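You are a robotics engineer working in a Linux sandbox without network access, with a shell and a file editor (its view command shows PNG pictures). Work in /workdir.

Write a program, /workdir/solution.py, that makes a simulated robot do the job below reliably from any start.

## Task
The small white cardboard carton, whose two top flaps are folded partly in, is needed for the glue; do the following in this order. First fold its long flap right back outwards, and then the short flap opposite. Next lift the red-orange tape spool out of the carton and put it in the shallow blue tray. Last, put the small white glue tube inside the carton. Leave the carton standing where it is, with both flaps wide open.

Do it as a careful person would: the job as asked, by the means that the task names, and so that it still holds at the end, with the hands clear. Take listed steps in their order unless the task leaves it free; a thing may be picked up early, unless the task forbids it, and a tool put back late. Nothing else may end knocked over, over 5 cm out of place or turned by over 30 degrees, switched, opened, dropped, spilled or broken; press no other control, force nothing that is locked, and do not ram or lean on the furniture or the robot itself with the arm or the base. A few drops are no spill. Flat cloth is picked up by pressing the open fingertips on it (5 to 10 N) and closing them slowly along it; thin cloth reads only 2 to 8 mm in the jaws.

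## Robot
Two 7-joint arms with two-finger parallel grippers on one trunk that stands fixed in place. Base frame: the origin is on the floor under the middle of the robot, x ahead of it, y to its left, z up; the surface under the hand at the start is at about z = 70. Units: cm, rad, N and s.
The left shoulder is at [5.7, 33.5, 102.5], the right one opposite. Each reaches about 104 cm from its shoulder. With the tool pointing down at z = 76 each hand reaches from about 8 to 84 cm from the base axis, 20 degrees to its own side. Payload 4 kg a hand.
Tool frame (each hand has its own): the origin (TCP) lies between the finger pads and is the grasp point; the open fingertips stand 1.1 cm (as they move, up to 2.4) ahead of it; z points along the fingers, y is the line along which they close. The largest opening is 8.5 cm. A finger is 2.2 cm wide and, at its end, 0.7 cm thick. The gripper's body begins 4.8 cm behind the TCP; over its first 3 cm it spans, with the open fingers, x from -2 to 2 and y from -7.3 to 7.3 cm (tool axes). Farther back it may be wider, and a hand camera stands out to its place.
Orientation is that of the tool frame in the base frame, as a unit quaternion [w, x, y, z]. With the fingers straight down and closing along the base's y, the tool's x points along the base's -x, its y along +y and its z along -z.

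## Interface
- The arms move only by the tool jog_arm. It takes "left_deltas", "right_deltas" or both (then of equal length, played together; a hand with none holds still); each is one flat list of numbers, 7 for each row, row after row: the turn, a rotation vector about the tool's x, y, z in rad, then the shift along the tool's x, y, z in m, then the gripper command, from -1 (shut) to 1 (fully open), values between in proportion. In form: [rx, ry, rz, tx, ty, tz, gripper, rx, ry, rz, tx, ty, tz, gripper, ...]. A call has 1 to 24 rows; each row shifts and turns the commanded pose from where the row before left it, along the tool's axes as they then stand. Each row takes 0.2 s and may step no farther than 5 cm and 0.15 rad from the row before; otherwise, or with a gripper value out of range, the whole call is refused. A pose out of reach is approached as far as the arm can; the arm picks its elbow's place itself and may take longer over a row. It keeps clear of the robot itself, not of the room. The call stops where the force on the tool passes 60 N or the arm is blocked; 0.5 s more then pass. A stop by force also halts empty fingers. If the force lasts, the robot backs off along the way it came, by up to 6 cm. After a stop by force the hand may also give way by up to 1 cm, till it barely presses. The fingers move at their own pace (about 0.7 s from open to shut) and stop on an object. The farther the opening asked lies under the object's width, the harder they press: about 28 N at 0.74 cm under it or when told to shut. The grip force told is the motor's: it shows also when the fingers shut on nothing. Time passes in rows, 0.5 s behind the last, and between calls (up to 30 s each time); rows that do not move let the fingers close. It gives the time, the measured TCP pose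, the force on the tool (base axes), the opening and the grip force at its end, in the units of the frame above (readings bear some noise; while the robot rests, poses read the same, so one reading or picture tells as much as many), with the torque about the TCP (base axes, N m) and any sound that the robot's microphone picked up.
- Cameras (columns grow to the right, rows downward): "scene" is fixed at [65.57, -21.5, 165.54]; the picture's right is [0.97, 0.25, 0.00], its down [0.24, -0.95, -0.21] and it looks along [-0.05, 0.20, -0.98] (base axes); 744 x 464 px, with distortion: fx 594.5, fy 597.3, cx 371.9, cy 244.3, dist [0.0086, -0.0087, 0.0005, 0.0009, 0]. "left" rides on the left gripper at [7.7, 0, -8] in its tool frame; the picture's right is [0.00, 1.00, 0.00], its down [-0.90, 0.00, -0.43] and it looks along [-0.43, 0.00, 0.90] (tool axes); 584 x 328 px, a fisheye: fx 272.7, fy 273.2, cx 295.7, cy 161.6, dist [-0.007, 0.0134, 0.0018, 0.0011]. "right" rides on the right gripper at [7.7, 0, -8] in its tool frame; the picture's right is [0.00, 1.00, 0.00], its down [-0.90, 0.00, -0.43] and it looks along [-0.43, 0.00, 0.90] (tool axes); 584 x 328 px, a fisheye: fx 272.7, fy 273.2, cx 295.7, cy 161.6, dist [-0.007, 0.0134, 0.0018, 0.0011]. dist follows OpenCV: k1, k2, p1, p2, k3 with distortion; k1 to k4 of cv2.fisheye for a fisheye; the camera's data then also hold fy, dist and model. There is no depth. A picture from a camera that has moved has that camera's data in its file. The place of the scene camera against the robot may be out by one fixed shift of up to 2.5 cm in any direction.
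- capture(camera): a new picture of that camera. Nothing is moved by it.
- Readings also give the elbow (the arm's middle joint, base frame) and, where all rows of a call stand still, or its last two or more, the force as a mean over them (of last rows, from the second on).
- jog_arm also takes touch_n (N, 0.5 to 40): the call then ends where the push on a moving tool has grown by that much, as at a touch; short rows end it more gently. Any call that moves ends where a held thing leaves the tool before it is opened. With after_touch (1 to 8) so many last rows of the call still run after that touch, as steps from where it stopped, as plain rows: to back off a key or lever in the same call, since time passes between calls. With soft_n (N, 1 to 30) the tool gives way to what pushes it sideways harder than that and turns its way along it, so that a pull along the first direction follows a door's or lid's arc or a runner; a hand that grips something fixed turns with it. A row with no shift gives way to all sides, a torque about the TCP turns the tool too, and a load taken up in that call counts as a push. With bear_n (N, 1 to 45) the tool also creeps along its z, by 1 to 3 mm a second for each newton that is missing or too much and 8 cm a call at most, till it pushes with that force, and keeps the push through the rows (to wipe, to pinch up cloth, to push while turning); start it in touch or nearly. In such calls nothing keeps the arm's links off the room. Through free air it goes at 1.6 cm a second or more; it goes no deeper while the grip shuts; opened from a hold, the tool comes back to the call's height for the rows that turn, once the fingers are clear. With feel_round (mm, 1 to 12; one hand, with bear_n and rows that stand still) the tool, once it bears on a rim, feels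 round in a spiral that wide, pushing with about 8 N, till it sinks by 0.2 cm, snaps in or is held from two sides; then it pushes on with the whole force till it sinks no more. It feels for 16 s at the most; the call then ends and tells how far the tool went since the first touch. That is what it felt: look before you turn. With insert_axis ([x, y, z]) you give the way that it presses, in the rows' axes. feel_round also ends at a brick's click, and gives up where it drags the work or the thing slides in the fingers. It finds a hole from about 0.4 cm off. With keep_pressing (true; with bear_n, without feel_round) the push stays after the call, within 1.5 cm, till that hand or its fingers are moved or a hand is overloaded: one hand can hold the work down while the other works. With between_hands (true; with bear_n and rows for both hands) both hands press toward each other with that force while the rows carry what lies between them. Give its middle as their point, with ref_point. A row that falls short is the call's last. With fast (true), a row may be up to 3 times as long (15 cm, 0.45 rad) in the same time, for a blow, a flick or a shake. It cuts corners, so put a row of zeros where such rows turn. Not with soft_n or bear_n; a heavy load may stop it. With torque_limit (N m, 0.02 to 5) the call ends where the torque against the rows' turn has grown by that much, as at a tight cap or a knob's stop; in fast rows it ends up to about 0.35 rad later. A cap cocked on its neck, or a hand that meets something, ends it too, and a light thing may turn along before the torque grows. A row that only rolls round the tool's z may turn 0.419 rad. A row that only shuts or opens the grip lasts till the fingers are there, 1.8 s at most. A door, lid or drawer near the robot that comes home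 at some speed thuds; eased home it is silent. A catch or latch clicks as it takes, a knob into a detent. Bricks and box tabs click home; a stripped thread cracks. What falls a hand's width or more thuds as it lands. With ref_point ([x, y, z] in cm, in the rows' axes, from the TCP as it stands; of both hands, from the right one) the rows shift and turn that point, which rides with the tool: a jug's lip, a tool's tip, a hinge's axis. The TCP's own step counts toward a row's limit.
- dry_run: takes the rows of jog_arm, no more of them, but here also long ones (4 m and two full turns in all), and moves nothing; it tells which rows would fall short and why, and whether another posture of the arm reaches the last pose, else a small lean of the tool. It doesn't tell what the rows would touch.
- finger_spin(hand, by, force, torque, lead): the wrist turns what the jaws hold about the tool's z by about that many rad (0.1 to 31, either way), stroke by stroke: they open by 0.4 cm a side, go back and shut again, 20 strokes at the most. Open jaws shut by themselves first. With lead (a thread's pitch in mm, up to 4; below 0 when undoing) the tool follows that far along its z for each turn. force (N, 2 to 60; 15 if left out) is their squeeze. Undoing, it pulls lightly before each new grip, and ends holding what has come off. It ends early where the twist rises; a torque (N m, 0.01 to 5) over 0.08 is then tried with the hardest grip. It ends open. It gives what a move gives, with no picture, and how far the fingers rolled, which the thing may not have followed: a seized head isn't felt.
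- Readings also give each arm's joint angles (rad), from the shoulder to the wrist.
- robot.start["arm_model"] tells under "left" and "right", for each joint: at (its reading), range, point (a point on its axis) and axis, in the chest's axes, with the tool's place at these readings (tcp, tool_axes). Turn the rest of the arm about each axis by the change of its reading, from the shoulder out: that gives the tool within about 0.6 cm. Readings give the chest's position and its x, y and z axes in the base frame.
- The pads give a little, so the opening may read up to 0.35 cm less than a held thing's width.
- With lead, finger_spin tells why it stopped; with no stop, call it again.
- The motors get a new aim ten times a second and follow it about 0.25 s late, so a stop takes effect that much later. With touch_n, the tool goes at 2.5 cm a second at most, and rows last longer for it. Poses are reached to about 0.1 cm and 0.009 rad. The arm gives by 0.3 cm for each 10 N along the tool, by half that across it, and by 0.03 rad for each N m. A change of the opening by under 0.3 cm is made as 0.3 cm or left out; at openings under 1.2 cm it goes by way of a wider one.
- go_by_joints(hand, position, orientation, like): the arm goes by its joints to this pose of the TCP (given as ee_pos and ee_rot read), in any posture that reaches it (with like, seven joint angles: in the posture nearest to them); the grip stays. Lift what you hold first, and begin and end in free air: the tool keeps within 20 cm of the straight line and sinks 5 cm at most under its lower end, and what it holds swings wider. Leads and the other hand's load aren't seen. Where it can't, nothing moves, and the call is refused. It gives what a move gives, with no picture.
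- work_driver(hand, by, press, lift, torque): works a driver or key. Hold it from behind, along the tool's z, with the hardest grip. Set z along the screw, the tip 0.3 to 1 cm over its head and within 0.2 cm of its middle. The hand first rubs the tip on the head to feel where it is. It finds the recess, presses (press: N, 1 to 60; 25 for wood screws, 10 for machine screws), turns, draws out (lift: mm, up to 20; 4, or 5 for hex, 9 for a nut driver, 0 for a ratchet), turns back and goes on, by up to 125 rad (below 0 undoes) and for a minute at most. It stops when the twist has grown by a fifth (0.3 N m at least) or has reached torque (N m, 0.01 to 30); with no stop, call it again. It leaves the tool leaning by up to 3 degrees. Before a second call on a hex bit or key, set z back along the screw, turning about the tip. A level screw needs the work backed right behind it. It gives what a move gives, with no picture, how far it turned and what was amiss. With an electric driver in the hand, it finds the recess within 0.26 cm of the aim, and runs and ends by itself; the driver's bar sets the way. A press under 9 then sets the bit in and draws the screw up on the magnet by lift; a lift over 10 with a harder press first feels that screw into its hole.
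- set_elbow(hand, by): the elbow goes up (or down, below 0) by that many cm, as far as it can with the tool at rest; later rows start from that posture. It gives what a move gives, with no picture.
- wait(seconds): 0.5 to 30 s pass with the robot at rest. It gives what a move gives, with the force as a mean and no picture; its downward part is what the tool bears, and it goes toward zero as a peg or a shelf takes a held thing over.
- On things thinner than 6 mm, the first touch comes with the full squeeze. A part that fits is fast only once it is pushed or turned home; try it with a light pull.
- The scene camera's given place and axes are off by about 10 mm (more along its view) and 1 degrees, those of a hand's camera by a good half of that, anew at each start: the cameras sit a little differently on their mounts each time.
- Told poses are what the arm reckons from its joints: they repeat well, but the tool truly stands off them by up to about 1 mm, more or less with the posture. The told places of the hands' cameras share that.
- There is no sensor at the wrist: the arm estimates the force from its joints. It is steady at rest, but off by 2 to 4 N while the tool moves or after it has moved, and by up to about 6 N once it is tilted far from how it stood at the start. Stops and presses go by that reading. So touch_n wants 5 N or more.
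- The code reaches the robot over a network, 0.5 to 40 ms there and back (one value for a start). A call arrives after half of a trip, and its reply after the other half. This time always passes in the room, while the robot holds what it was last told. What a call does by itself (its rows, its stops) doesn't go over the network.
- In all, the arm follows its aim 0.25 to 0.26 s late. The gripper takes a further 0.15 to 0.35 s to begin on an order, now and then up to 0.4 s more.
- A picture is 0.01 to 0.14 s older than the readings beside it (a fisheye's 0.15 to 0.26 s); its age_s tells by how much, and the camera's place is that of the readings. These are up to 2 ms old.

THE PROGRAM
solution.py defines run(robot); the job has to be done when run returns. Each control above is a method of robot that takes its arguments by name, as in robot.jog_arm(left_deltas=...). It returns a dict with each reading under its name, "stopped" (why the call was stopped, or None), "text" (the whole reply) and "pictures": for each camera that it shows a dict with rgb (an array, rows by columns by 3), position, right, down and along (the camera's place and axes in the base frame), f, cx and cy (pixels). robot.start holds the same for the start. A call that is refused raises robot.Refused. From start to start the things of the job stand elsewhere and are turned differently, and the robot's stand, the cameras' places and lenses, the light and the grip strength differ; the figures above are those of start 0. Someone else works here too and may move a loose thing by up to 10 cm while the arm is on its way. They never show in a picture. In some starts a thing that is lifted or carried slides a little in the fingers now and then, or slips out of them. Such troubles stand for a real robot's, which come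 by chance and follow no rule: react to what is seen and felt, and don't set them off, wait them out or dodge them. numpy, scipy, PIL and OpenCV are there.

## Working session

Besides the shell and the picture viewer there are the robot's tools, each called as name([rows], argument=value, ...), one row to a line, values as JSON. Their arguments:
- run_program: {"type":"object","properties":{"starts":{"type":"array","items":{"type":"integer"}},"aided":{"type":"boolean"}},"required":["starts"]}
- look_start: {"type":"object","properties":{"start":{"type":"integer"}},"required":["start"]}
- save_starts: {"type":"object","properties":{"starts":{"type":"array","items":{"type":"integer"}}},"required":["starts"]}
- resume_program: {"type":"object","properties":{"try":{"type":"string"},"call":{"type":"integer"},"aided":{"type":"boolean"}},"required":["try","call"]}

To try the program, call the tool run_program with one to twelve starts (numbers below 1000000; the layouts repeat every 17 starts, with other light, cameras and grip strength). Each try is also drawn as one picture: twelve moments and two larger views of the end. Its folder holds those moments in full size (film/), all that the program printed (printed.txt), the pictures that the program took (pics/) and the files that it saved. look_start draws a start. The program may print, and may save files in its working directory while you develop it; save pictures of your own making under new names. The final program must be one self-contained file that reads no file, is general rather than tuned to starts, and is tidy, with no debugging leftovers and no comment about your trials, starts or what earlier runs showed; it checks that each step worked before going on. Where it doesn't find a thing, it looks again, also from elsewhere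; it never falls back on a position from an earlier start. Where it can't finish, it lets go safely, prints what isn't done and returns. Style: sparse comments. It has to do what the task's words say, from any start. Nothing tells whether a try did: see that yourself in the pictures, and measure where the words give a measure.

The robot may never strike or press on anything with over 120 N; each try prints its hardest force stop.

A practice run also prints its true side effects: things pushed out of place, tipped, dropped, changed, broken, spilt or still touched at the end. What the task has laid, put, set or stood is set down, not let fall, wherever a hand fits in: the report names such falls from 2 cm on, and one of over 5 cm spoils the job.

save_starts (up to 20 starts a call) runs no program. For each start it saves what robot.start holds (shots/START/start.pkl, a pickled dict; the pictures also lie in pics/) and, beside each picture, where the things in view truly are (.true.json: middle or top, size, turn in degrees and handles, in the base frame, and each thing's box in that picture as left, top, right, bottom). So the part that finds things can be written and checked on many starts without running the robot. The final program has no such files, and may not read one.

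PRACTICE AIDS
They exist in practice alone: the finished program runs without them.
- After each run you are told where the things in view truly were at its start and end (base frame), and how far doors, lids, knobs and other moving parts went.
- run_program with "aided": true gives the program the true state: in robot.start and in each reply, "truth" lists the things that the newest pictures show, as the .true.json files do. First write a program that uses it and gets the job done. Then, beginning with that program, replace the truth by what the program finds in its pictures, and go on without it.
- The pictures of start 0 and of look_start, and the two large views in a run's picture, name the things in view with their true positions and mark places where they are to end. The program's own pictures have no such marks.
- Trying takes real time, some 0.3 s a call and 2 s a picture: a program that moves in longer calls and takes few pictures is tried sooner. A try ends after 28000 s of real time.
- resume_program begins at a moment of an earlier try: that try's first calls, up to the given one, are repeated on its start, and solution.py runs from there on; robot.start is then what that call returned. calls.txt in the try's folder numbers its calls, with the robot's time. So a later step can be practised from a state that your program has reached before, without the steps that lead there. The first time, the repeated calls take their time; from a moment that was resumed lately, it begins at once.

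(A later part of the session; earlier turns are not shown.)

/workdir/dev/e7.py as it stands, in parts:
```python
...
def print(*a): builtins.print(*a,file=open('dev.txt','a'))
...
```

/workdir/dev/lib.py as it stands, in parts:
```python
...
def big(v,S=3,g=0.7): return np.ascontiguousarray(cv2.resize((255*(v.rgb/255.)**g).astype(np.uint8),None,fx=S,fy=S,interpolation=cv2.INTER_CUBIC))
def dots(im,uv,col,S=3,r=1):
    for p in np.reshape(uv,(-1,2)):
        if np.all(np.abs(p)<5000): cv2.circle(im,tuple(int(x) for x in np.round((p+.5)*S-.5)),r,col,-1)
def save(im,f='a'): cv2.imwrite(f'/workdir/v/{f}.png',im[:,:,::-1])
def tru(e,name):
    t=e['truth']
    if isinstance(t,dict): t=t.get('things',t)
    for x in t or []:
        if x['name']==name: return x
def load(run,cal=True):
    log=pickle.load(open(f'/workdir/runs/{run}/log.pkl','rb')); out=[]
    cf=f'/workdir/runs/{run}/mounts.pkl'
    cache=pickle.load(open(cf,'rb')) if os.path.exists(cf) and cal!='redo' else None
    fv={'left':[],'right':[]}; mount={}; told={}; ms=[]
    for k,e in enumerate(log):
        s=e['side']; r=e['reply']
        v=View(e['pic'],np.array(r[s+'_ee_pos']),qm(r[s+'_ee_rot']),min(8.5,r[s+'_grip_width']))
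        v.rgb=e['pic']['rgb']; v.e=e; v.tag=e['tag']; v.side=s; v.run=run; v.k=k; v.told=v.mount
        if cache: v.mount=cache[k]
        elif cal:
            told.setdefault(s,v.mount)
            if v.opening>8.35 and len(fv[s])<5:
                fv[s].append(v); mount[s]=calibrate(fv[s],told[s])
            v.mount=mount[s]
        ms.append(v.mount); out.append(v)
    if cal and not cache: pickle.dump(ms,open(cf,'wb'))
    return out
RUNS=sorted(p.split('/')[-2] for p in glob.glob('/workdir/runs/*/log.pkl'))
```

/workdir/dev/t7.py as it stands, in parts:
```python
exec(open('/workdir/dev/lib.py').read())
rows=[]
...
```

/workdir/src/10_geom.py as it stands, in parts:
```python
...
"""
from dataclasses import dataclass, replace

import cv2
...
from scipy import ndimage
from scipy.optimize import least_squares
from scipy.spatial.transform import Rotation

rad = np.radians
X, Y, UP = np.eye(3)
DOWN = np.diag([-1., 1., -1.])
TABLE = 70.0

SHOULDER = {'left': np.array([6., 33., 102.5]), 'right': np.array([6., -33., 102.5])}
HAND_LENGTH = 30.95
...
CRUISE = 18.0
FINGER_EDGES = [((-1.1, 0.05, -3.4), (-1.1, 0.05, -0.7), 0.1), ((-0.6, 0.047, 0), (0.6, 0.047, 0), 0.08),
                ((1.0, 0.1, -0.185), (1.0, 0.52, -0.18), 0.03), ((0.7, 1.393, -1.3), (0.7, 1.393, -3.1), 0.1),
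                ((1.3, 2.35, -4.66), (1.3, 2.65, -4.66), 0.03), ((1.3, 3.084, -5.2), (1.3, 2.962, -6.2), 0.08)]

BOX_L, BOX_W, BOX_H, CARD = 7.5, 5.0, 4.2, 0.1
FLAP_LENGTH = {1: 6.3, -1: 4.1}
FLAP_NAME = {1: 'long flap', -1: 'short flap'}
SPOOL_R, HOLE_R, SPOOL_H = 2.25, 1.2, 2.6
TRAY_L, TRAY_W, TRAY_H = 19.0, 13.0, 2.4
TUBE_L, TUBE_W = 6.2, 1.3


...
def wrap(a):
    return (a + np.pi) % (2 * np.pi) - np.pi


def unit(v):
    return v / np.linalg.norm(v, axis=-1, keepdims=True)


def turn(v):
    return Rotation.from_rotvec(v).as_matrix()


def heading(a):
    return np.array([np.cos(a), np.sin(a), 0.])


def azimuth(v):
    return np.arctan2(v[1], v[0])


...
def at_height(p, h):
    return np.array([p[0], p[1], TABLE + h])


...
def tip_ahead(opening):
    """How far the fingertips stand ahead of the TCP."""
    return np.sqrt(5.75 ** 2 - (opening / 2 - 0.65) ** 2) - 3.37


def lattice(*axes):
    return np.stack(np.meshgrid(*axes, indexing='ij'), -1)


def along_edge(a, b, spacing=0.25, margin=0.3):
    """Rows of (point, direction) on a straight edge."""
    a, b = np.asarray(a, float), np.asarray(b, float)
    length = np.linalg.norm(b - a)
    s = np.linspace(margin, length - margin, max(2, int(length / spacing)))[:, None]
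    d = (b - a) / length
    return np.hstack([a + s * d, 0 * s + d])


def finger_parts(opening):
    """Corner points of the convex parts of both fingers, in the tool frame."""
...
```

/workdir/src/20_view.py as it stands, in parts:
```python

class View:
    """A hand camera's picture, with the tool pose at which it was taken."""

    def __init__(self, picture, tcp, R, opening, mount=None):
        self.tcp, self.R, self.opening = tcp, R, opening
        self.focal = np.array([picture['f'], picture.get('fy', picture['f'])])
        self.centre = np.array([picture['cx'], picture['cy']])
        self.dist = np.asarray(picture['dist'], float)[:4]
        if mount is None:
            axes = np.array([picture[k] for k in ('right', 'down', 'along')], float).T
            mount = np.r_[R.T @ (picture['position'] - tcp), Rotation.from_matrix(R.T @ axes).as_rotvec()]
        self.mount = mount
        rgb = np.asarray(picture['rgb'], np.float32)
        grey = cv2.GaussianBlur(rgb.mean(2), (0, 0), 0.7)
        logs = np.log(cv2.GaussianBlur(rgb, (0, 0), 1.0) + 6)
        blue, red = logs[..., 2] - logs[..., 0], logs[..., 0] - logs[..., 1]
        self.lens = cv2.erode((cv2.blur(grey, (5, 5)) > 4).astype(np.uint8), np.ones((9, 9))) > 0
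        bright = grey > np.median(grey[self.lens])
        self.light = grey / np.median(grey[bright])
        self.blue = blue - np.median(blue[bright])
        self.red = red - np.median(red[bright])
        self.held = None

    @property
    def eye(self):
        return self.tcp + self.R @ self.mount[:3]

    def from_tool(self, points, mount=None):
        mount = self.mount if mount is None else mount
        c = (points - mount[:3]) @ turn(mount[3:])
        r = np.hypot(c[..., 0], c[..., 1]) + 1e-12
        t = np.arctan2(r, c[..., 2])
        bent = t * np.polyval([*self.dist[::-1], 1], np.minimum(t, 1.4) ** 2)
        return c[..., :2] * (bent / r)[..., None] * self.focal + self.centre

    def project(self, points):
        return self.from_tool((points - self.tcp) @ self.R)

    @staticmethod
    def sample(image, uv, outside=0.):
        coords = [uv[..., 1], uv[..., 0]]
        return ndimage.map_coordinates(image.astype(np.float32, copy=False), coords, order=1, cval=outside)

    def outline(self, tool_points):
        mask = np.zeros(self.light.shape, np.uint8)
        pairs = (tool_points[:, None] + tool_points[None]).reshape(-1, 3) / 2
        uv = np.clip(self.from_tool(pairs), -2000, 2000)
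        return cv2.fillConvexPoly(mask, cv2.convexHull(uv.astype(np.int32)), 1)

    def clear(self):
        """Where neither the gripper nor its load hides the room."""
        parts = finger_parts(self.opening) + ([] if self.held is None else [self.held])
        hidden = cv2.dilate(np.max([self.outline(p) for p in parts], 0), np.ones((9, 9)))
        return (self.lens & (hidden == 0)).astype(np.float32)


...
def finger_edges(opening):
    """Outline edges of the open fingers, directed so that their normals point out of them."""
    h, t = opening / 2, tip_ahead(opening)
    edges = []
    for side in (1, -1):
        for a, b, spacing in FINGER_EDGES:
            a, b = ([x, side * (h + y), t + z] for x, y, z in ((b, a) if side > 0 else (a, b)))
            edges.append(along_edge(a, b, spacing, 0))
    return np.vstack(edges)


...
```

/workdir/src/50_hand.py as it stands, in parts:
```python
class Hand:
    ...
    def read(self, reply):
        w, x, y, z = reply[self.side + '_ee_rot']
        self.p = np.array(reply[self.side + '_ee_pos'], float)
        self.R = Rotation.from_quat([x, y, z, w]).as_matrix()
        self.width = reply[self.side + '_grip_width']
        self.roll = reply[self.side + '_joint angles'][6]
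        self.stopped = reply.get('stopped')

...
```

View /workdir/v/a.png

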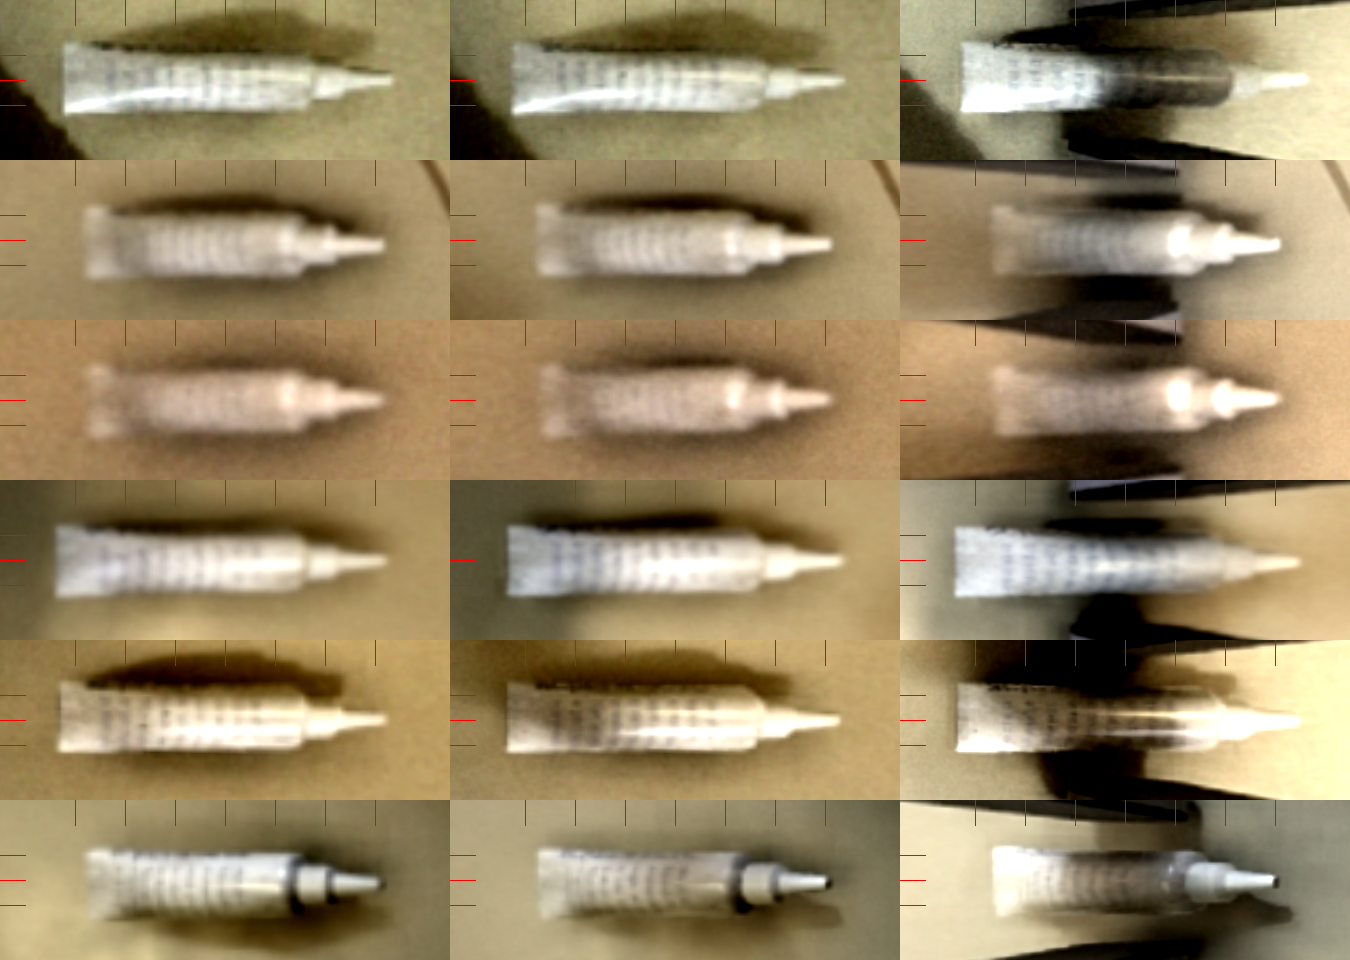

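```bash
cd /workdir; python3 - <<'E'
s=open('src/20_view.py').read()
i=s.index('class View:')
s='''

class View:
    """A hand camera's picture, with the tool pose at which it was taken."""

    def __init__(self, picture, tcp, R, opening, held=None):
        self.tcp, self.R, self.opening, self.held = tcp, R, opening, held
        self.focal = np.array([picture['f'], picture.get('fy', picture['f'])])
        self.centre = np.array([picture['cx'], picture['cy']])
        self.dist = np.asarray(picture['dist'], float)[:4]
        axes = np.array([picture[k] for k in ('right', 'down', 'along')], float).T
        self.told = np.r_[R.T @ (picture['position'] - tcp), Rotation.from_matrix(R.T @ axes).as_rotvec()]
        self.mount = self.told

        rgb = cv2.GaussianBlur(np.asarray(picture['rgb'], np.float32), (0, 0), 0.7)
        grey, logs = rgb.mean(2), np.log(cv2.GaussianBlur(rgb, (0, 0), 0.7) + 6)
        self.lens = ndimage.binary_erosion(cv2.blur(grey, (5, 5)) > 4, iterations=4)
        blue, red = logs[..., 2] - logs[..., 0], logs[..., 0] - logs[..., 1]
        bright = grey > np.median(grey[self.lens])
        table = bright & (blue < np.percentile(blue[bright], 20) + 0.12)
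        blue, red = blue - np.median(blue[table]), red - np.median(red[table])
        self.light = grey / np.median(grey[table])
        self.blue = (blue > 0.5) & (red < -0.15)
        self.white = np.where(ndimage.binary_dilation(self.blue, iterations=3), 0, blue.clip(-0.2, 0.3)) / 0.1
        self.orange = ((red - 0.2) / 0.3).clip(0, 1) * rgb[..., 0] / np.median(rgb[table, 0])

    @property
    def eye(self):
        return self.tcp + self.R @ self.mount[:3]

    def from_tool(self, points, mount=None):
        mount = self.mount if mount is None else mount
        c = (points - mount[:3]) @ turn(mount[3:])
        r = np.hypot(c[..., 0], c[..., 1]) + 1e-12
        t = np.arctan2(r, c[..., 2])
        bent = t * np.polyval([*self.dist[::-1], 1], np.minimum(t, 1.4) ** 2)
        return c[..., :2] * (bent / r)[..., None] * self.focal + self.centre

    def project(self, points):
        return self.from_tool((points - self.tcp) @ self.R)

    def cover(self, tool_points):
        pairs = (tool_points[:, None] + tool_points[None]).reshape(-1, 3) / 2
        hull = cv2.convexHull(np.clip(self.from_tool(pairs), -2000, 2000).astype(np.int32))
        return cv2.fillConvexPoly(np.zeros(self.light.shape, np.uint8), hull, 1) > 0

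    def unhidden(self, parts):
        hidden = ndimage.binary_dilation(np.any([self.cover(p) for p in parts], 0), iterations=4)
        return (self.lens & ~hidden).astype(np.float32)

    @cached_property
    def clear(self):
        """Where neither the gripper nor its load hides the room."""
        return self.unhidden(finger_parts(self.opening) + ([] if self.held is None else [self.held]))

    def from_above(self, image, height, cell):
        """The image laid out on a level plane over the table, zero where it isn't seen."""
        grid = lattice(np.arange(*AREA[0], cell), np.arange(*AREA[1], cell), [TABLE + height])[:, :, 0]
        return grid, sample(image * self.clear, self.project(grid))


def sample(image, uv):
    return ndimage.map_coordinates(image.astype(np.float32, copy=False), [uv[..., 1], uv[..., 0]], order=1)


def pixels_and_normals(project, edges):
    uv = project(edges[..., :3])
    t = unit(project(edges[..., :3] + 0.02 * edges[..., 3:]) - uv + 1e-9)
    return uv, np.stack([-t[..., 1], t[..., 0]], -1)


def nearest_rise(image, uv, normal, span):
    """The strongest rise near each pixel along its normal: how far off, and how high."""
    s = np.arange(-span - 3, span + 3.01, 0.5)
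    profile = sample(image, uv[:, None] + s[:, None] * normal[:, None])
    slope = np.maximum(8 * ndimage.gaussian_filter1d(profile, 1.4, axis=1, order=1), 0)
    peak = (slope >= np.roll(slope, 1, 1)) & (slope >= np.roll(slope, -1, 1)) & (abs(s) <= span)
    k = np.argmax(peak * np.sqrt(slope) * np.exp(-0.5 * (s / span) ** 2), 1).clip(1, len(s) - 2)
    a, b, c = (slope[np.arange(len(k)), k + d] for d in (-1, 0, 1))
    return s[k] + 0.25 * np.clip((a - c) / np.minimum(a - 2 * b + c, -1e-9), -1, 1), b * peak.any(1)


def refine(model, guess, sigma, spans):
    """Fit parameters with a zero-mean prior, so that the model's edges lie on rises in the pictures.

    model(params) lists (image, pixels, normals, seen). Also gives the share of the edges that match.
    """
    params, free = np.array(guess, float), np.flatnonzero(sigma)
    stiff = np.asarray(sigma, float)[free] ** -2

    def pixels(p):
        return np.vstack([part[1] for part in model(p)])
    for span in spans:
        parts = model(params)
        uv, normal, seen = (np.concatenate([part[k] for part in parts]) for k in (1, 2, 3))
        miss, height = np.hstack([nearest_rise(*part[:3], span) for part in parts])
        weight = seen * np.minimum(height, 1) ** 2
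        J = np.stack([np.sum((pixels(params + 1e-3 * e) - uv) * normal, 1) for e in np.eye(len(params))[free]], 1) * 1e3
        step = np.zeros(len(free))
        for _ in range(8):
            w = weight / (1 + ((miss - J @ step) / (0.25 * span)) ** 2)
            step = np.linalg.solve(J.T * w @ J + np.diag(stiff), J.T * w @ miss - stiff * params[free])
        params[free] += step
    matched = seen * (height > 0.4) * (abs(miss - J @ step) < 1.5)
    return params, matched.sum() / max(seen.sum(), 20)


def finger_edges(opening):
    """Outline edges of the open fingers, directed so that their normals point out of them."""
    h, t = opening / 2, tip_ahead(opening)
    edges = []
    for side in (1, -1):
        for a, b, spacing in FINGER_EDGES:
            a, b = ([x, side * (h + y), t + z] for x, y, z in ((b, a) if side > 0 else (a, b)))
            edges.append(along_edge(a, b, spacing, 0))
    return np.vstack(edges)


def calibrate(views):
    """The camera's place on the tool that puts the fingers where the pictures show them."""
    told = views[0].told
    pairs = [(v, finger_edges(v.opening)) for v in views]
    shifts = lattice(*[np.arange(-1.65, 1.66, 0.15)] * 3).reshape(-1, 3)
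    score = 0
    for v, edges in pairs[-2:]:
        uv, normal = pixels_and_normals(lambda p: v.from_tool(p - shifts[:, None], told), edges[None, ::3])
        dim = np.log(cv2.GaussianBlur(v.light, (0, 0), 1.5).clip(0.15, 0.8))
        score += (sample(dim, uv + 3 * normal) - sample(dim, uv - 3 * normal)).clip(-0.7, 0.7).mean(1)

    def model(change):
        return [(v.light / 0.25, *pixels_and_normals(lambda p: v.from_tool(p, told + change), e), np.ones(len(e)))
                for v, e in pairs]
    guess = np.r_[shifts[np.argmax(score)], 0, 0, 0]
    return told + refine(model, guess, [0.5] * 3 + [0.008] * 3, (7, 4, 2.5, 2, 2))[0]
'''
open('src/20_view.py','w').write(s)
g=open('src/10_geom.py').read()
g=g.replace("from dataclasses import dataclass, replace\n","from dataclasses import dataclass, field, replace\nfrom functools import cached_property\n").replace("from scipy.optimize import least_squares\n","")
g=g.replace("TABLE = 70.0\n","TABLE = 70.0\nAREA = (35, 100), (-70, 70)\n")
g=g.replace("FLAP_LENGTH = {1: 6.3, -1: 4.1}\nFLAP_NAME = {1: 'long flap', -1: 'short flap'}\n","FLAP_NAME, FLAP_SIDE, FLAP_LENGTH = ('long flap', 'short flap'), (1, -1), (6.3, 4.1)\n")
open('src/10_geom.py','w').write(g)
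E
cat > src/30_things.py <<'E'


@dataclass
class Thing:
    """A pose; p is the middle of a spool or tube, and of the underside of a carton or tray."""
    p: np.ndarray
    R: np.ndarray
    flaps: np.ndarray = field(default_factory=lambda: np.zeros(2))
    match: float = 0.

    @property
    def axis(self):
        return self.R[:, 0]

    @property
    def across(self):
        return self.R[:, 1]

    @property
    def yaw(self):
        return azimuth(self.axis)

    def world(self, points):
        return self.p + np.asarray(points) @ self.R.T

    def local(self, points):
        return (points - self.p) @ self.R

    def nudged(self, d):
        return Thing(self.world(d[:3]), self.R @ turn(d[3:6]), self.flaps + d[6:])


def flap_direction(k, angle):
    return np.array([0, FLAP_SIDE[k] * np.cos(angle), np.sin(angle)])


def carton_faces(carton):
    """Each face as one corner and two sides."""
    corner, a, b, c = np.array([-BOX_L, -BOX_W, 0]) / 2, BOX_L * X, BOX_W * Y, BOX_H * UP
    flaps = [(corner + c + b * (k == 0), a, FLAP_LENGTH[k] * flap_direction(k, carton.flaps[k])) for k in (0, 1)]
    return np.array([(corner, a, b), (corner, a, c), (corner + b, a, c), (corner, b, c), (corner + a, b, c), *flaps])


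def first_hit(faces, eye, points):
    """Where the rays from the eye through the points first meet a face, as a share of the way."""
    normal = np.cross(faces[:, 1], faces[:, 2])
    t = np.sum((faces[:, 0] - eye) * normal, 1) / ((points - eye) @ normal.T + 1e-9)
    on_plane = eye + t[..., None] * (points - eye)[:, None] - faces[:, 0]
    u = np.einsum('nfk,fsk->nfs', on_plane, faces[:, 1:]) / np.sum(faces[:, 1:] ** 2, 2)
    return np.where((t > 0) & np.all(abs(u - 0.5) <= 0.5, 2), t, np.inf).min(1)


def border(corners, count):
    ends = zip(corners, np.roll(corners, -1, 0))
    return np.vstack([along_edge(a, b, count=count) for a, b in ends])


def carton_outline(carton, eye):
    """(channel, edges, seen) for the silhouette and for the inner rim."""
    faces = carton_faces(carton)
    edges = np.vstack([border([o, o + a, o + a + b, o + b], 12) for o, a, b in faces[1:]])
    points = edges[:, :3]
    side = 0.2 * unit(np.cross(points - eye, edges[:, 3:]))
    inward = 1. * np.isfinite(first_hit(faces, eye, points + side)) - np.isfinite(first_hit(faces, eye, points - side))
    edges[:, 3:] *= inward[:, None]
    x, y = BOX_L / 2 - CARD, BOX_W / 2 - CARD
    rim = border(np.array([(x, y, BOX_H), (-x, y, BOX_H), (-x, -y, BOX_H), (x, -y, BOX_H)]), 12)
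    return [('white', edges, (inward != 0) & (first_hit(faces, eye, points) > 0.99)),
            ('light', rim, first_hit(faces, eye, rim[:, :3]) > 0.97)]


def tube_outline(tube, eye):
    """The tube's x runs from the flat crimp to the nozzle."""
    x = np.r_[np.linspace(-2.9, 1.2, 16), 1.9, 2.05, 2.5, 2.7, 2.9]
    radius = np.interp(x, *TUBE_PROFILE)[:, None]
    spine = np.outer(x, X)
    side = unit(np.cross(spine - eye, X))
    edges = [np.hstack([spine - s * radius * side, 0 * spine + s * X]) for s in (1, -1)]
    for end, half, count in ((-TUBE_L / 2, 0.5, 8), (TUBE_L / 2, 0.02, 4)):
        across = unit(np.cross(end * X - eye, end * X))
        edges.append(along_edge(end * X - half * across, end * X + half * across, count=count, margin=0))
    edges = np.vstack(edges)
    return [('white', edges, np.ones(len(edges), bool))]


def spool_outline(spool, eye):
    """The two circles of the flange that faces the eye; the spool's z is its axis."""
    face = np.copysign(1, eye[2])
    out = np.array([heading(a) for a in np.arange(0, 2 * np.pi, np.pi / 18)])
    edges = np.vstack([np.hstack([r * out + face * SPOOL_H / 2 * UP, s * face * np.cross(out, UP)])
                       for r, s in ((SPOOL_R, 1), (HOLE_R, -1))])
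    return [('orange', edges, np.ones(len(edges), bool))]


def seen_edges(view, thing, outline, clear):
    parts = []
    for channel, edges, seen in outline(thing, thing.local(view.eye)):
        uv, normal = pixels_and_normals(lambda p: view.project(thing.world(p)), edges)
        parts.append((getattr(view, channel) * GAIN[channel], uv, normal, seen * (sample(clear, uv) > 0.9)))
    return parts


def fit(views, thing, outline, sigma, spans=(8, 5, 3, 2, 2), clear=None):
    """sigma: how far the thing may be off along and about its own axes, and at its two flaps."""
    def model(d):
        return [part for v in views for part in seen_edges(v, thing.nudged(d), outline, v.clear if clear is None else clear)]
    d, match = refine(model, np.zeros(8), sigma, spans)
    return replace(thing.nudged(d), match=match)


def best_shift(view, thing, outline, reach, cell):
    """The level shift at which the outline's first part best parts inside from outside, and its score."""
    channel, edges, seen = outline(thing, thing.local(view.eye))[0]
    shifts = lattice(*[np.arange(-reach, reach + 0.01, cell)] * 2, [0]).reshape(-1, 3)
    edges = edges[seen][::1 + seen.sum() // 60]
    normal = pixels_and_normals(lambda p: view.project(thing.world(p)), edges)[1]
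    uv = view.project(thing.world(edges[:, :3]) + shifts[:, None])
    gap = 0.8 * cell * view.focal[0] / np.linalg.norm(view.eye - thing.p) * normal
    image = getattr(view, channel)
    rise = (sample(image, uv + gap) - sample(image, uv - gap)).clip(-1, 1.5) * sample(view.clear, uv)
    score = rise.mean(1)
    return score.max(), replace(thing, p=thing.p + shifts[np.argmax(score)])


def rectangles(grid, image, length, width, margin, count, pool=np.max):
    """The places and turns at which a rectangle stands out most from what is beside it."""
    cell = grid[1, 0, 0] - grid[0, 0, 0]
    n = int((np.hypot(length, width) / 2 + 2 * margin) / cell) + 1
    offsets = lattice(*[np.arange(-n, n + 1) * cell] * 2, [0])[:, :, 0]
    yaws, scores = rad(np.arange(0, 180, 7.5)), []
    for yaw in yaws:
        u, v = offsets @ heading(yaw), offsets @ heading(yaw + np.pi / 2)
        along, across = abs(u) < length / 2, abs(v) < width / 2
        zones = [along & across] + [inside & (abs(s * w - half - 0.7 * margin) < margin / 2) for s in (1, -1)
                                    for w, half, inside in ((u, length / 2, across), (v, width / 2, along))]
        means = [cv2.filter2D(image, -1, np.float32(z / z.sum()), borderType=cv2.BORDER_CONSTANT) for z in zones]
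        scores.append(means[0] - pool(means[1:], 0))
    best, found = np.max(scores, 0), []
    for _ in range(count):
        i, j = np.unravel_index(np.argmax(best), best.shape)
        found.append(Thing(grid[i, j], turn(yaws[np.argmax([s[i, j] for s in scores])] * UP), match=best[i, j]))
        best[np.linalg.norm(grid - grid[i, j], axis=-1) < 0.7 * length] = -np.inf
    return found
E
cat > src/40_find.py <<'E'


def find_tray(view):
    grid, blue = view.from_above(2. * view.blue - 1, 0.75 * TRAY_H, 0.5)
    tray = rectangles(grid, blue, TRAY_L, TRAY_W, 2., 1, np.mean)[0]
    inside = np.all(abs(tray.local(grid)[..., :2]) < (TRAY_L / 2 - 1, TRAY_W / 2 - 1), -1)
    seen = blue[inside][abs(blue[inside]) > 0.9]
    if len(seen) > 0.3 * inside.sum() and np.mean(seen > 0) > 0.7:
        return replace(tray, p=at_height(tray.p, 0), match=len(seen) / inside.sum())


def fit_carton(view, carton):
    return fit([view], carton, carton_outline, [1, 1, 0, 0, 0, 0.1, 0.05, 0.05])


def with_best_flaps(view, carton):
    """Each flap at the angle whose outline the picture shows best."""
    def score(c):
        return sum(np.sum(seen * ((sample(image, uv + 2.5 * n) - sample(image, uv - 2.5 * n)).clip(0, 1) - 0.6))
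                   for image, uv, n, seen in seen_edges(view, c, carton_outline, view.clear))
    for k in (0, 1):
        options = [np.where(np.arange(2) == k, a, carton.flaps) for a in rad(np.arange(0, 176, 4))]
        carton = max((replace(carton, flaps=f) for f in options), key=score)
    return carton


def find_carton(view, flaps, near=None):
    """The carton with flaps at about these angles; tried first where it was last seen."""
    found = []
    if near is not None:
        found.append(fit_carton(view, best_shift(view, replace(near, flaps=flaps), carton_outline, 1.5, 0.5)[1]))
        if found[0].match < 0.85:
            found.append(fit_carton(view, with_best_flaps(view, found[0])))
    if not any(c.match > 0.8 for c in found):
        across = BOX_W + np.maximum(np.cos(flaps), 0) @ FLAP_LENGTH
        grid, white = view.from_above(view.white.clip(-0.5, 1.5), BOX_H, 0.5)
        for spot in rectangles(grid, white, max(across, BOX_L), BOX_L, 2., 4, np.mean):
            turns = [Thing(at_height(spot.p, 0), turn(a * UP), flaps) for a in rad(np.arange(0, 360, 10))]
            ranked = sorted((best_shift(view, c, carton_outline, 3.5, 0.7) for c in turns), key=lambda e: -e[0])
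            for _, c in ranked[:4]:
                found.append(fit_carton(view, best_shift(view, c, carton_outline, 0.7, 0.35)[1]))
            if any(c.match > 0.8 for c in found):
                break
    best = max(found, key=lambda c: c.match)
    return best if best.match > 0.7 else None


def find_tubes(view, count=3):
    """Tubes lying on the table, the likeliest first."""
    found = []
    grid, white = view.from_above(view.white * (view.light > 0.35), 0.5, 0.25)
    for spot in rectangles(grid, white.clip(-1, 1.5), TUBE_L - 1.2, TUBE_W - 0.2, 1., count):
        options = []
        for yaw in spot.yaw + np.array([0, np.pi]):
            tube = Thing(at_height(spot.p, 0.45), turn(yaw * UP) @ turn(-TUBE_SLOPE * Y))
            tube = best_shift(view, tube, tube_outline, 1., 0.25)[1]
            options.append(fit([view], tube, tube_outline, [0.5, 0.5, 0, 0, 0, 0.2, 0, 0], (4, 3, 2, 2)))
        found.append(max(options, key=lambda t: t.match))
    return sorted(found, key=lambda t: -t.match)
E
python3 - <<'E'
g=open('/workdir/src/10_geom.py').read()
g=g.replace("TUBE_L, TUBE_W = 6.2, 1.3\n","TUBE_L, TUBE_W, TUBE_SLOPE = 6.2, 1.2, rad(5)\nTUBE_PROFILE = (-3.1, -2.2, 1.5, 1.7, 2.2, 2.3, 3.1), (0.7, 0.62, 0.6, 0.33, 0.33, 0.19, 0.12)\nGAIN = {'white': 1.3, 'light': 4., 'orange': 3.}\n")
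g=g.replace('''def along_edge(a, b, spacing=0.25, margin=0.3):''','''def along_edge(a, b, count, margin=0.3):''').replace("max(2, int(length / spacing))","count")
g=g.replace('''[((-1.1, 0.05, -3.4), (-1.1, 0.05, -0.7), 0.1), ((-0.6, 0.047, 0), (0.6, 0.047, 0), 0.08),
                ((1.0, 0.1, -0.185), (1.0, 0.52, -0.18), 0.03), ((0.7, 1.393, -1.3), (0.7, 1.393, -3.1), 0.1),
                ((1.3, 2.35, -4.66), (1.3, 2.65, -4.66), 0.03), ((1.3, 3.084, -5.2), (1.3, 2.962, -6.2), 0.08)]''','''[((-1.1, 0.05, -3.4), (-1.1, 0.05, -0.7), 27), ((-0.6, 0.047, 0), (0.6, 0.047, 0), 15),
                ((1.0, 0.1, -0.185), (1.0, 0.52, -0.18), 14), ((0.7, 1.393, -1.3), (0.7, 1.393, -3.1), 18),
                ((1.3, 2.35, -4.66), (1.3, 2.65, -4.66), 10), ((1.3, 3.084, -5.2), (1.3, 2.962, -6.2), 12)]''')
open('/workdir/src/10_geom.py','w').write(g)
s=open('/workdir/src/20_view.py').read()
s=s.replace("for a, b, spacing in FINGER_EDGES","for a, b, count in FINGER_EDGES").replace("along_edge(a, b, spacing, 0)","along_edge(a, b, count, 0)")
open('/workdir/src/20_view.py','w').write(s)
s=open('/workdir/dev/lib.py').read()
s=s.replace("calibrate(fv[s],told[s])","calibrate(fv[s])")
s+='''
def tcarton(v):
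    b,l,f=(tru(v.e,n) for n in('white card box','white box lid','white box flap'))
    if b is None: return None
    return Thing(at_height(b['centre'],0),turn(rad(b['yaw'])*UP),rad([l['now'] if l else 2.,-f['now'] if f else (125. if v.tag in('survey','shut','shut_end','half') else 2.)]),b['centre'][2]-72.1)
def overlay(v,items,S=2):
    im=big(v,S)
    for thing,outline in items:
        if thing is None: continue
        for k,(image,uv,n,seen) in enumerate(seen_edges(v,thing,outline,v.clear)):
            dots(im,uv[seen>0],[(255,0,0),(0,255,0)][k],S); dots(im,(uv+2*n)[seen>0],(0,0,255),S,0)
    return im
'''
open('/workdir/dev/lib.py','w').write(s)
E
rm runs/*/mounts.pkl
cat > dev/t8.py <<'E'
exec(open('/workdir/dev/lib.py').read())
import time,collections
res=collections.defaultdict(list)
for run in RUNS:
    for v in load(run):
        T=tcarton(v)
        if T is None or abs(T.match)>.15 or v.tag not in('survey','shut','shut_end','half','open','spool','end'): continue
        t0=time.time(); c=fit_carton(v,T)
        res[v.tag].append([*T.local(c.p)[:2],np.degrees(wrap(c.yaw-T.yaw)),*np.degrees(c.flaps-T.flaps),c.match,time.time()-t0])
for k,r in res.items():
    r=np.array(r); print(k,len(r),'mean',r.mean(0),'\n     std',r.std(0),'max',abs(r).max(0)[:5],'minq',r[:,5].min())
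E
time python3 dev/t8.py
```

```text
survey 20 mean [ 0.219  0.021 -0.082 -2.111 -0.205  0.775  0.067] 
     std [0.123 0.2   1.403 1.255 1.071 0.06  0.002] max [0.396 0.784 2.785 5.14  3.67 ] minq 0.631578947368421
shut_end 10 mean [ 0.182  0.01  -0.655 -1.703 -1.152  0.655  0.067] 
     std [0.061 0.086 0.946 1.072 0.815 0.076 0.002] max [0.301 0.178 2.098 4.023 2.223] minq 0.5376344086021505
shut 10 mean [ 0.024  0.063 -0.424 -0.878  0.371  0.62   0.066] 
     std [0.032 0.087 0.964 1.722 0.784 0.043 0.001] max [0.078 0.176 2.699 4.591 2.422] minq 0.5357142857142857
half 10 mean [ 0.014 -0.05   0.195  3.321  1.375  0.768  0.066] 
     std [0.062 0.099 0.447 1.009 1.199 0.079 0.002] max [0.186 0.208 1.391 4.983 2.747] minq 0.6094674556213018
open 10 mean [-0.053  0.005 -0.018  3.148 -1.467  0.719  0.066] 
     std [0.056 0.078 0.232 1.486 1.76  0.055 0.002] max [0.124 0.129 0.399 5.168 6.248] minq 0.6265060240963856
spool 10 mean [ 0.005 -0.028 -0.078  2.703 -1.102  0.764  0.066] 
     std [0.049 0.049 0.125 0.886 1.579 0.072 0.002] max [0.082 0.097 0.401 4.334 5.181] minq 0.6044776119402985
end 12 mean [ 0.04  -0.025  0.026  0.052 -1.157  0.719  0.066] 
     std [0.118 0.057 0.186 0.757 1.377 0.076 0.002] max [0.185 0.105 0.334 1.821 5.109] minq 0.6036585365853658
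real	0m35.853s
user	0m34.609s
sys	0m1.418s
```

```bash
cd /workdir; cat > dev/t9.py <<'E'
exec(open('/workdir/dev/lib.py').read())
ims=[]
for run,tag in (('011_start15','spool'),('011_start30','shut'),('011_start0','shut_end'),('011_start12','end')):
    v=[v for v in load(run) if v.tag==tag][0]
    c=fit_carton(v,tcarton(v)); S=4
    im=overlay(v,[(c,carton_outline)],S); u,w=(v.project(c.p+4*UP)*S).astype(int)
    im=cv2.copyMakeBorder(im,500,500,500,500,0)
    ims.append(im[w+500-400:w+500+400,u+500-400:u+500+400])
save(np.vstack([np.hstack(ims[:2]),np.hstack(ims[2:])]))
E
python3 dev/t9.py
```

```text
(no output)
```

View /workdir/v/a.png

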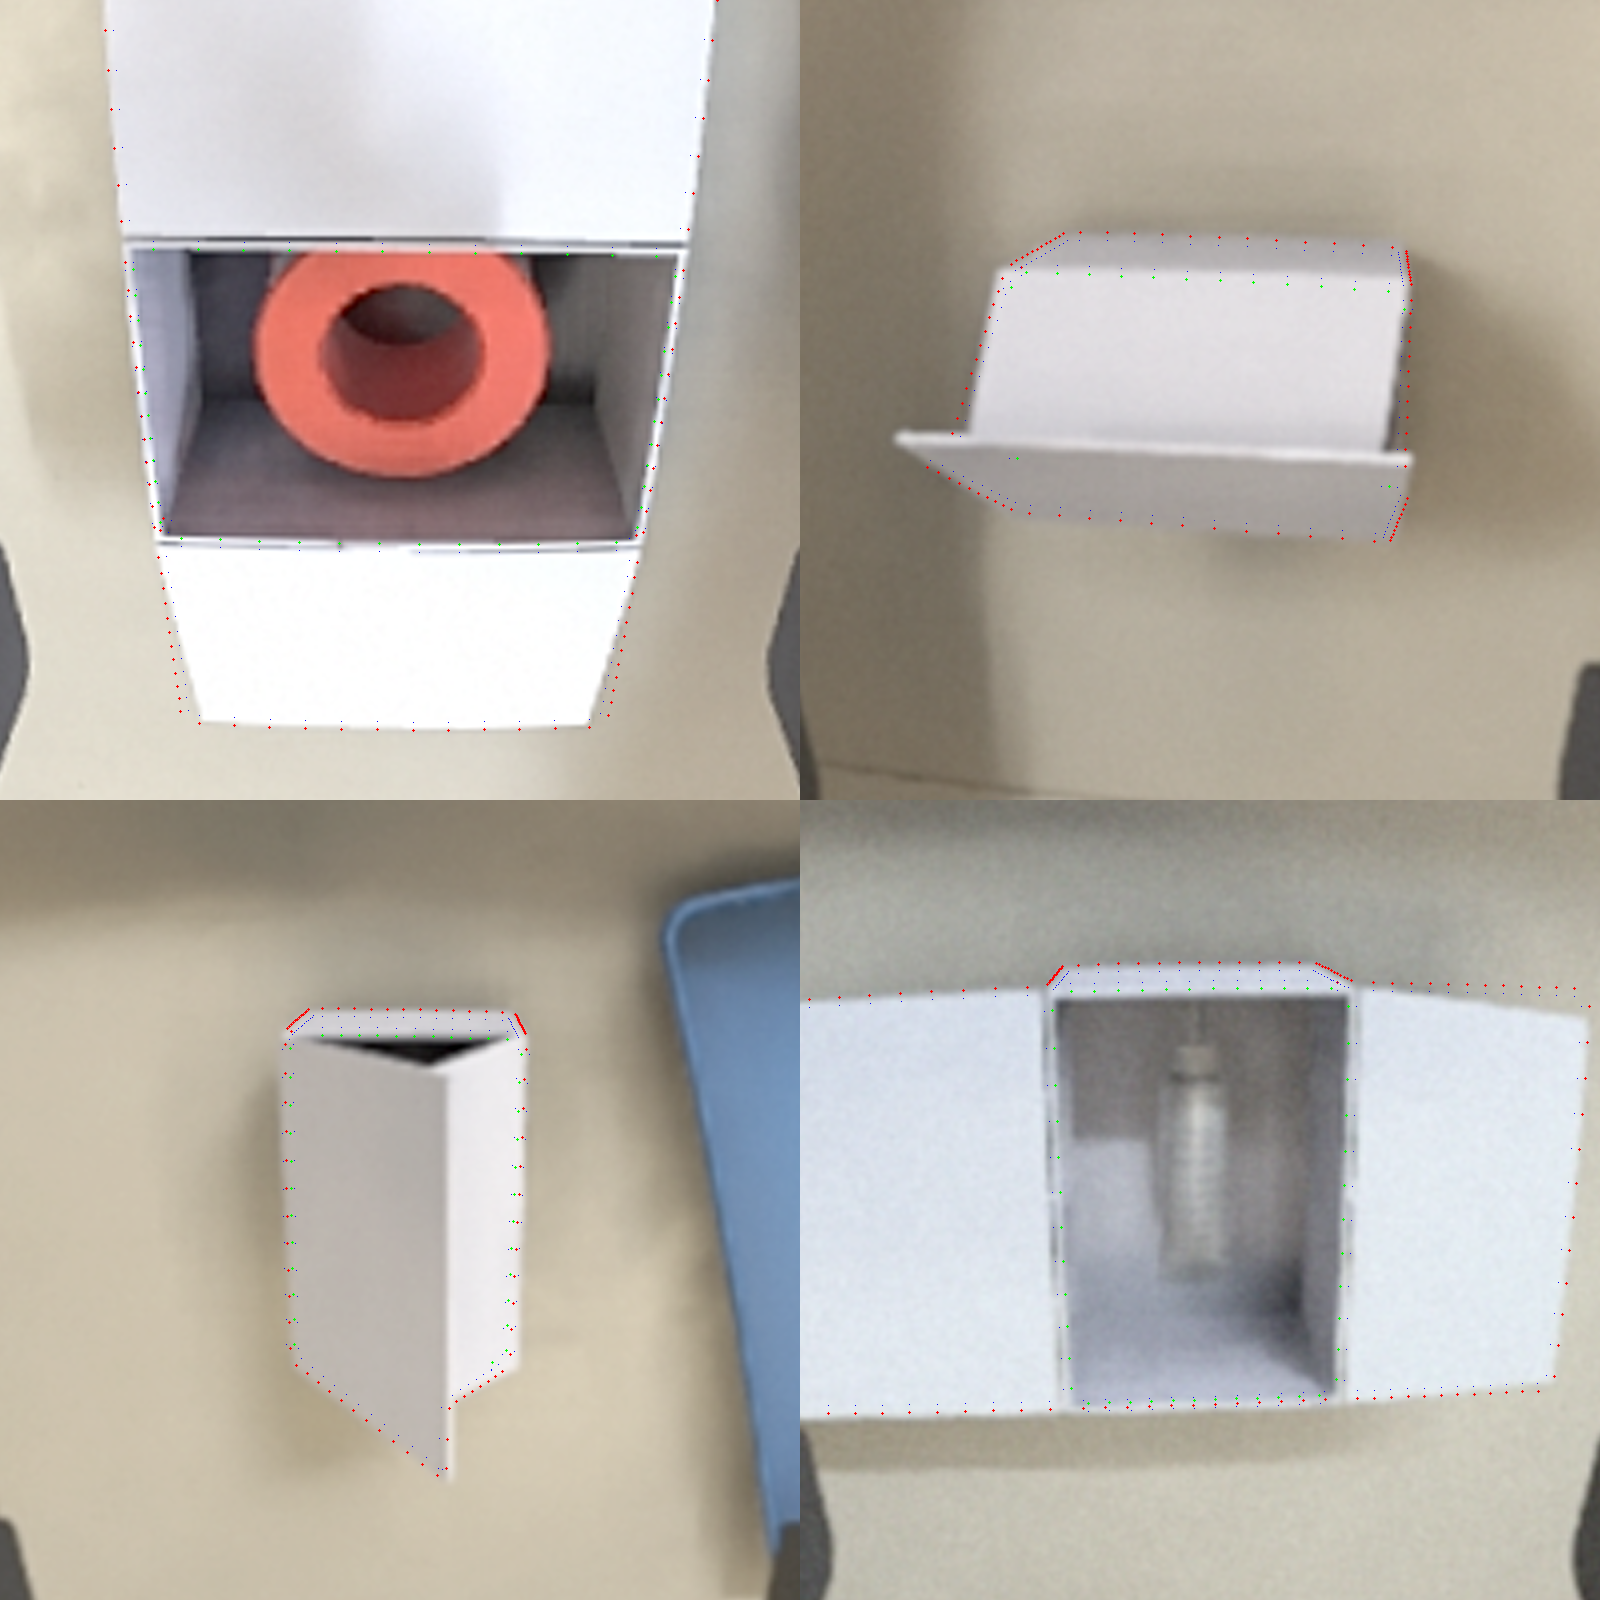

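```bash
cd /workdir; python3 - <<'E'
s=open('src/30_things.py').read()
a=s.index('def carton_faces'); b=s.index('def tube_outline')
s=s[:a]+'''def rectangle(half_x, half_y, z):
    return np.array([(half_x, half_y, z), (-half_x, half_y, z), (-half_x, -half_y, z), (half_x, -half_y, z)])


def carton_faces(carton):
    """The corners of the floor, the four walls and the two flaps."""
    low, high = (rectangle(BOX_L / 2, BOX_W / 2, z) for z in (0, BOX_H))
    faces = [low] + [[low[k - 1], low[k], high[k], high[k - 1]] for k in range(4)]
    for k in (0, 1):
        a, b = high[2 * k:2 * k + 2]
        reach, taper = FLAP_LENGTH[k] * flap_direction(k, carton.flaps[k]), FLAP_TAPER[k] * unit(b - a)
        faces.append([a, b, b + reach - taper, a + reach + taper])
    return np.array(faces)


def first_hit(faces, eye, points):
    """Where the rays from the eye through the points first meet a face, as a share of the way."""
    corners, rays = faces - eye, points - eye
    sides = np.einsum('nk,fck->nfc', rays, np.cross(corners, np.roll(corners, -1, 1)))
    normal = np.cross(faces[:, 1] - faces[:, 0], faces[:, 3] - faces[:, 0])
    t = np.sum(corners[:, 0] * normal, 1) / (rays @ normal.T + 1e-9)
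    return np.where((t > 0) & (np.all(sides >= 0, 2) | np.all(sides <= 0, 2)), t, np.inf).min(1)


def border(corners, spacing):
    ends = zip(corners, np.roll(corners, -1, 0))
    return np.vstack([along_edge(a, b, int(np.linalg.norm(b - a) / spacing)) for a, b in ends])


def carton_outline(carton, eye):
    """(channel, edges, seen) for the silhouette and for the inner rim."""
    faces = carton_faces(carton)
    edges = np.vstack([border(face, 0.49) for face in faces[1:]])
    points = edges[:, :3]
    side = 0.2 * unit(np.cross(points - eye, edges[:, 3:]))
    inward = 1. * np.isfinite(first_hit(faces, eye, points + side)) - np.isfinite(first_hit(faces, eye, points - side))
    edges[:, 3:] *= inward[:, None]
    rim = border(rectangle(*MOUTH), 0.49)
    open_above = np.minimum(first_hit(faces, eye, rim[:, :3]), first_hit(faces, eye, rim[:, :3] * (0.85, 0.8, 1))) > 0.995
    return [('white', edges, (inward != 0) & (first_hit(faces, eye, points) > 0.99)), ('light', rim, open_above)]


'''+s[b:]
open('src/30_things.py','w').write(s)
g=open('src/10_geom.py').read()
g=g.replace("SPOOL_R, HOLE_R","FLAP_TAPER = 0., 0.4\nMOUTH = 3.65, 2.4, 4.2\nSPOOL_R, HOLE_R")
open('src/10_geom.py','w').write(g)
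E
cat > dev/t10.py <<'E'
exec(open('/workdir/dev/lib.py').read())
V=[]
for run in RUNS:
    for v in load(run):
        T=tcarton(v)
        if T is None or abs(T.match)>.15 or v.tag not in('shut','shut_end','half','open','spool','end'): continue
        if v.tag=='end' and not(tru(v.e,'white box lid') and tru(v.e,'white box flap')): continue
        v.clear; v.rgb=v.e=v.orange=None; V.append((v,T))
def setd(d):
    global BOX_L,BOX_W,BOX_H,FLAP_LENGTH,FLAP_TAPER,MOUTH
    BOX_L,BOX_W,BOX_H=d[:3]; FLAP_LENGTH=tuple(d[3:5]); FLAP_TAPER=tuple(d[5:7]); MOUTH=tuple(d[7:10])
_b=border
def border(c,sp): return np.vstack([along_edge(a,b,10) for a,b in zip(c,np.roll(c,-1,0))])
d=np.array([7.5,5,4.2,6.3,4.1,0,.4,3.65,2.4,4.2])
for it in range(4):
    H=np.zeros((10,10)); g=np.zeros(10); rs=[]
    for v,T in V:
        setd(d); c=fit([v],T,carton_outline,[.3,.3,0,0,0,.02,0,0],(5,3,2))
        def px(c): return np.vstack([p[1] for p in seen_edges(v,c,carton_outline,v.clear)])
        parts=seen_edges(v,c,carton_outline,v.clear); uv,n,seen=(np.concatenate([p[k] for p in parts]) for k in(1,2,3))
        miss,h=np.hstack([nearest_rise(*p[:3],4) for p in parts]); w=seen*np.minimum(h,1)**2/(1+(miss/1.5)**2)
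        J=[]
        for k in (0,1,5): J.append(np.sum((px(c.nudged(1e-3*np.eye(8)[k]))-uv)*n,1)*1e3)
        for k in range(10): setd(d+1e-3*np.eye(10)[k]); J.append(np.sum((px(c)-uv)*n,1)*1e3)
        J=np.array(J).T; A=J.T*w@J; b=J.T*w@miss
        P=np.diag([1/.02**2,1/.02**2,1/.002**2]); A[:3,:3]+=P; b[:3]-=P@np.r_[T.local(c.p)[:2],wrap(c.yaw-T.yaw)]
        K=A[3:,:3]@np.linalg.inv(A[:3,:3]); H+=A[3:,3:]-K@A[:3,3:]; g+=b[3:]-K@b[:3]; rs.append(c.match)
    d=d+np.linalg.solve(H+np.eye(10),g); print(d,np.mean(rs),np.min(rs))
E
time python3 dev/t10.py
```

```text
[7.69  5.136 4.147 6.269 4.046 0.024 0.424 3.631 2.391 4.111] 0.7335594155791647 0.5144927536231884
[7.708 5.149 4.157 6.262 4.034 0.027 0.422 3.622 2.389 4.118] 0.9055341579360862 0.6125
[7.71  5.151 4.16  6.261 4.032 0.028 0.422 3.62  2.389 4.12 ] 0.9126692591239737 0.575
[7.71  5.151 4.16  6.261 4.032 0.028 0.422 3.619 2.389 4.12 ] 0.9126093879778554 0.575
real	0m13.583s
user	0m13.584s
sys	0m0.195s
```

```bash
cd /workdir; cat > dev/t11.py <<'E'
exec(open('/workdir/dev/lib.py').read())
for run in RUNS[:6]:
    vs=load(run); out=[]
    for v in vs[:2]+vs[4:6]:
        rgb=v.rgb.astype(np.float32); row=[]
        e=finger_edges(v.opening); uv,n=pixels_and_normals(lambda p:v.from_tool(p),e)
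        m=[nearest_rise(cv2.GaussianBlur(rgb[...,c],(0,0),.7)/np.median(rgb[...,c]),uv,n,3) for c in range(3)]
        ok=m[1][1]>.3; radial=np.sum((uv-v.centre)*n,1)
        for c in(0,2): row.append(np.sum(((m[c][0]-m[1][0])*radial)[ok])/np.sum(radial[ok]**2)*300)
        out.append(row)
    print(run,np.array(out).ravel())
v=[v for v in load('011_start15') if v.tag=='spool'][0]
T=tcarton(v); 
for run in RUNS[:5]:
    v=[v for v in load(run) if v.tag=='spool'][0]; T=tcarton(v)
    for sx in(1,-1):
        uv=v.project(T.world([sx*3.75,np.sign(T.local(v.eye)[1])*4,4.25])); s=np.arange(-5,6)
        p=uv+np.outer(s,[np.sign(uv[0]-v.centre[0]),0])
        print(run,'L',np.round(sample(v.light,p),2),'W',np.round(sample(v.white,p),1))
E
time python3 dev/t11.py
```

```text
010_start1 [ 0.005 -0.003  0.004  0.019 -0.012 -0.041  0.009 -0.031]
010_start7 [ 0.008 -0.013  0.002 -0.012  0.062  0.01   0.     0.024]
011_start0 [-0.002  0.008  0.007  0.003  0.011 -0.003  0.018 -0.012]
011_start10 [ 0.001 -0.014 -0.003  0.001  0.011  0.002  0.003 -0.006]
011_start12 [ 0.001  0.007  0.003  0.003  0.004 -0.002  0.002 -0.003]
011_start15 [ 0.005  0.013  0.021 -0.013 -0.003  0.001 -0.     0.001]
010_start1 L [1.43 1.43 1.42 1.35 1.2  1.02 0.86 0.79 0.78 0.79 0.8 ] W [2.1 2.  2.  1.9 1.7 1.5 1.1 0.8 0.6 0.5 0.4]
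010_start1 L [1.43 1.37 1.23 1.06 0.91 0.84 0.83 0.84 0.86 0.87 0.89] W [ 2.   1.8  1.5  1.   0.4 -0.2 -0.5 -0.6 -0.5 -0.5 -0.5]
010_start7 L [1.57 1.57 1.57 1.57 1.53 1.38 1.17 1.02 0.95 0.92 0.91] W [2.6 2.6 2.6 2.5 2.5 2.3 2.  1.7 1.5 1.4 1.3]
010_start7 L [1.35 1.36 1.36 1.36 1.34 1.25 1.08 0.94 0.88 0.86 0.86] W [ 2.   2.   2.   2.   1.8  1.5  0.8  0.1 -0.4 -0.6 -0.7]
011_start0 L [1.61 1.61 1.61 1.61 1.57 1.42 1.21 1.05 0.98 0.97 0.98] W [2.4 2.3 2.3 2.3 2.2 2.1 1.8 1.5 1.2 1.1 1. ]
011_start0 L [1.34 1.34 1.34 1.33 1.29 1.17 1.01 0.91 0.89 0.89 0.9 ] W [ 2.   2.   2.   1.9  1.7  1.2  0.5 -0.2 -0.6 -0.8 -0.8]
011_start10 L [1.51 1.51 1.51 1.51 1.45 1.27 1.06 0.94 0.91 0.9  0.9 ] W [2.3 2.3 2.3 2.3 2.2 2.  1.7 1.4 1.1 1.  1. ]
011_start10 L [1.29 1.3  1.3  1.31 1.29 1.22 1.07 0.92 0.86 0.85 0.86] W [ 1.8  1.8  1.8  1.8  1.7  1.3  0.8  0.1 -0.5 -0.8 -0.9]
011_start12 L [1.36 1.36 1.37 1.37 1.29 1.09 0.9  0.84 0.84 0.85 0.86] W [2.3 2.3 2.2 2.2 2.  1.8 1.5 1.3 1.2 1.1 1.1]
011_start12 L [1.22 1.22 1.22 1.23 1.23 1.18 1.07 0.93 0.87 0.87 0.88] W [ 1.8  1.8  1.8  1.8  1.7  1.4  0.9  0.2 -0.4 -0.7 -0.8]
real	0m3.895s
user	0m3.924s
sys	0m0.176s
```

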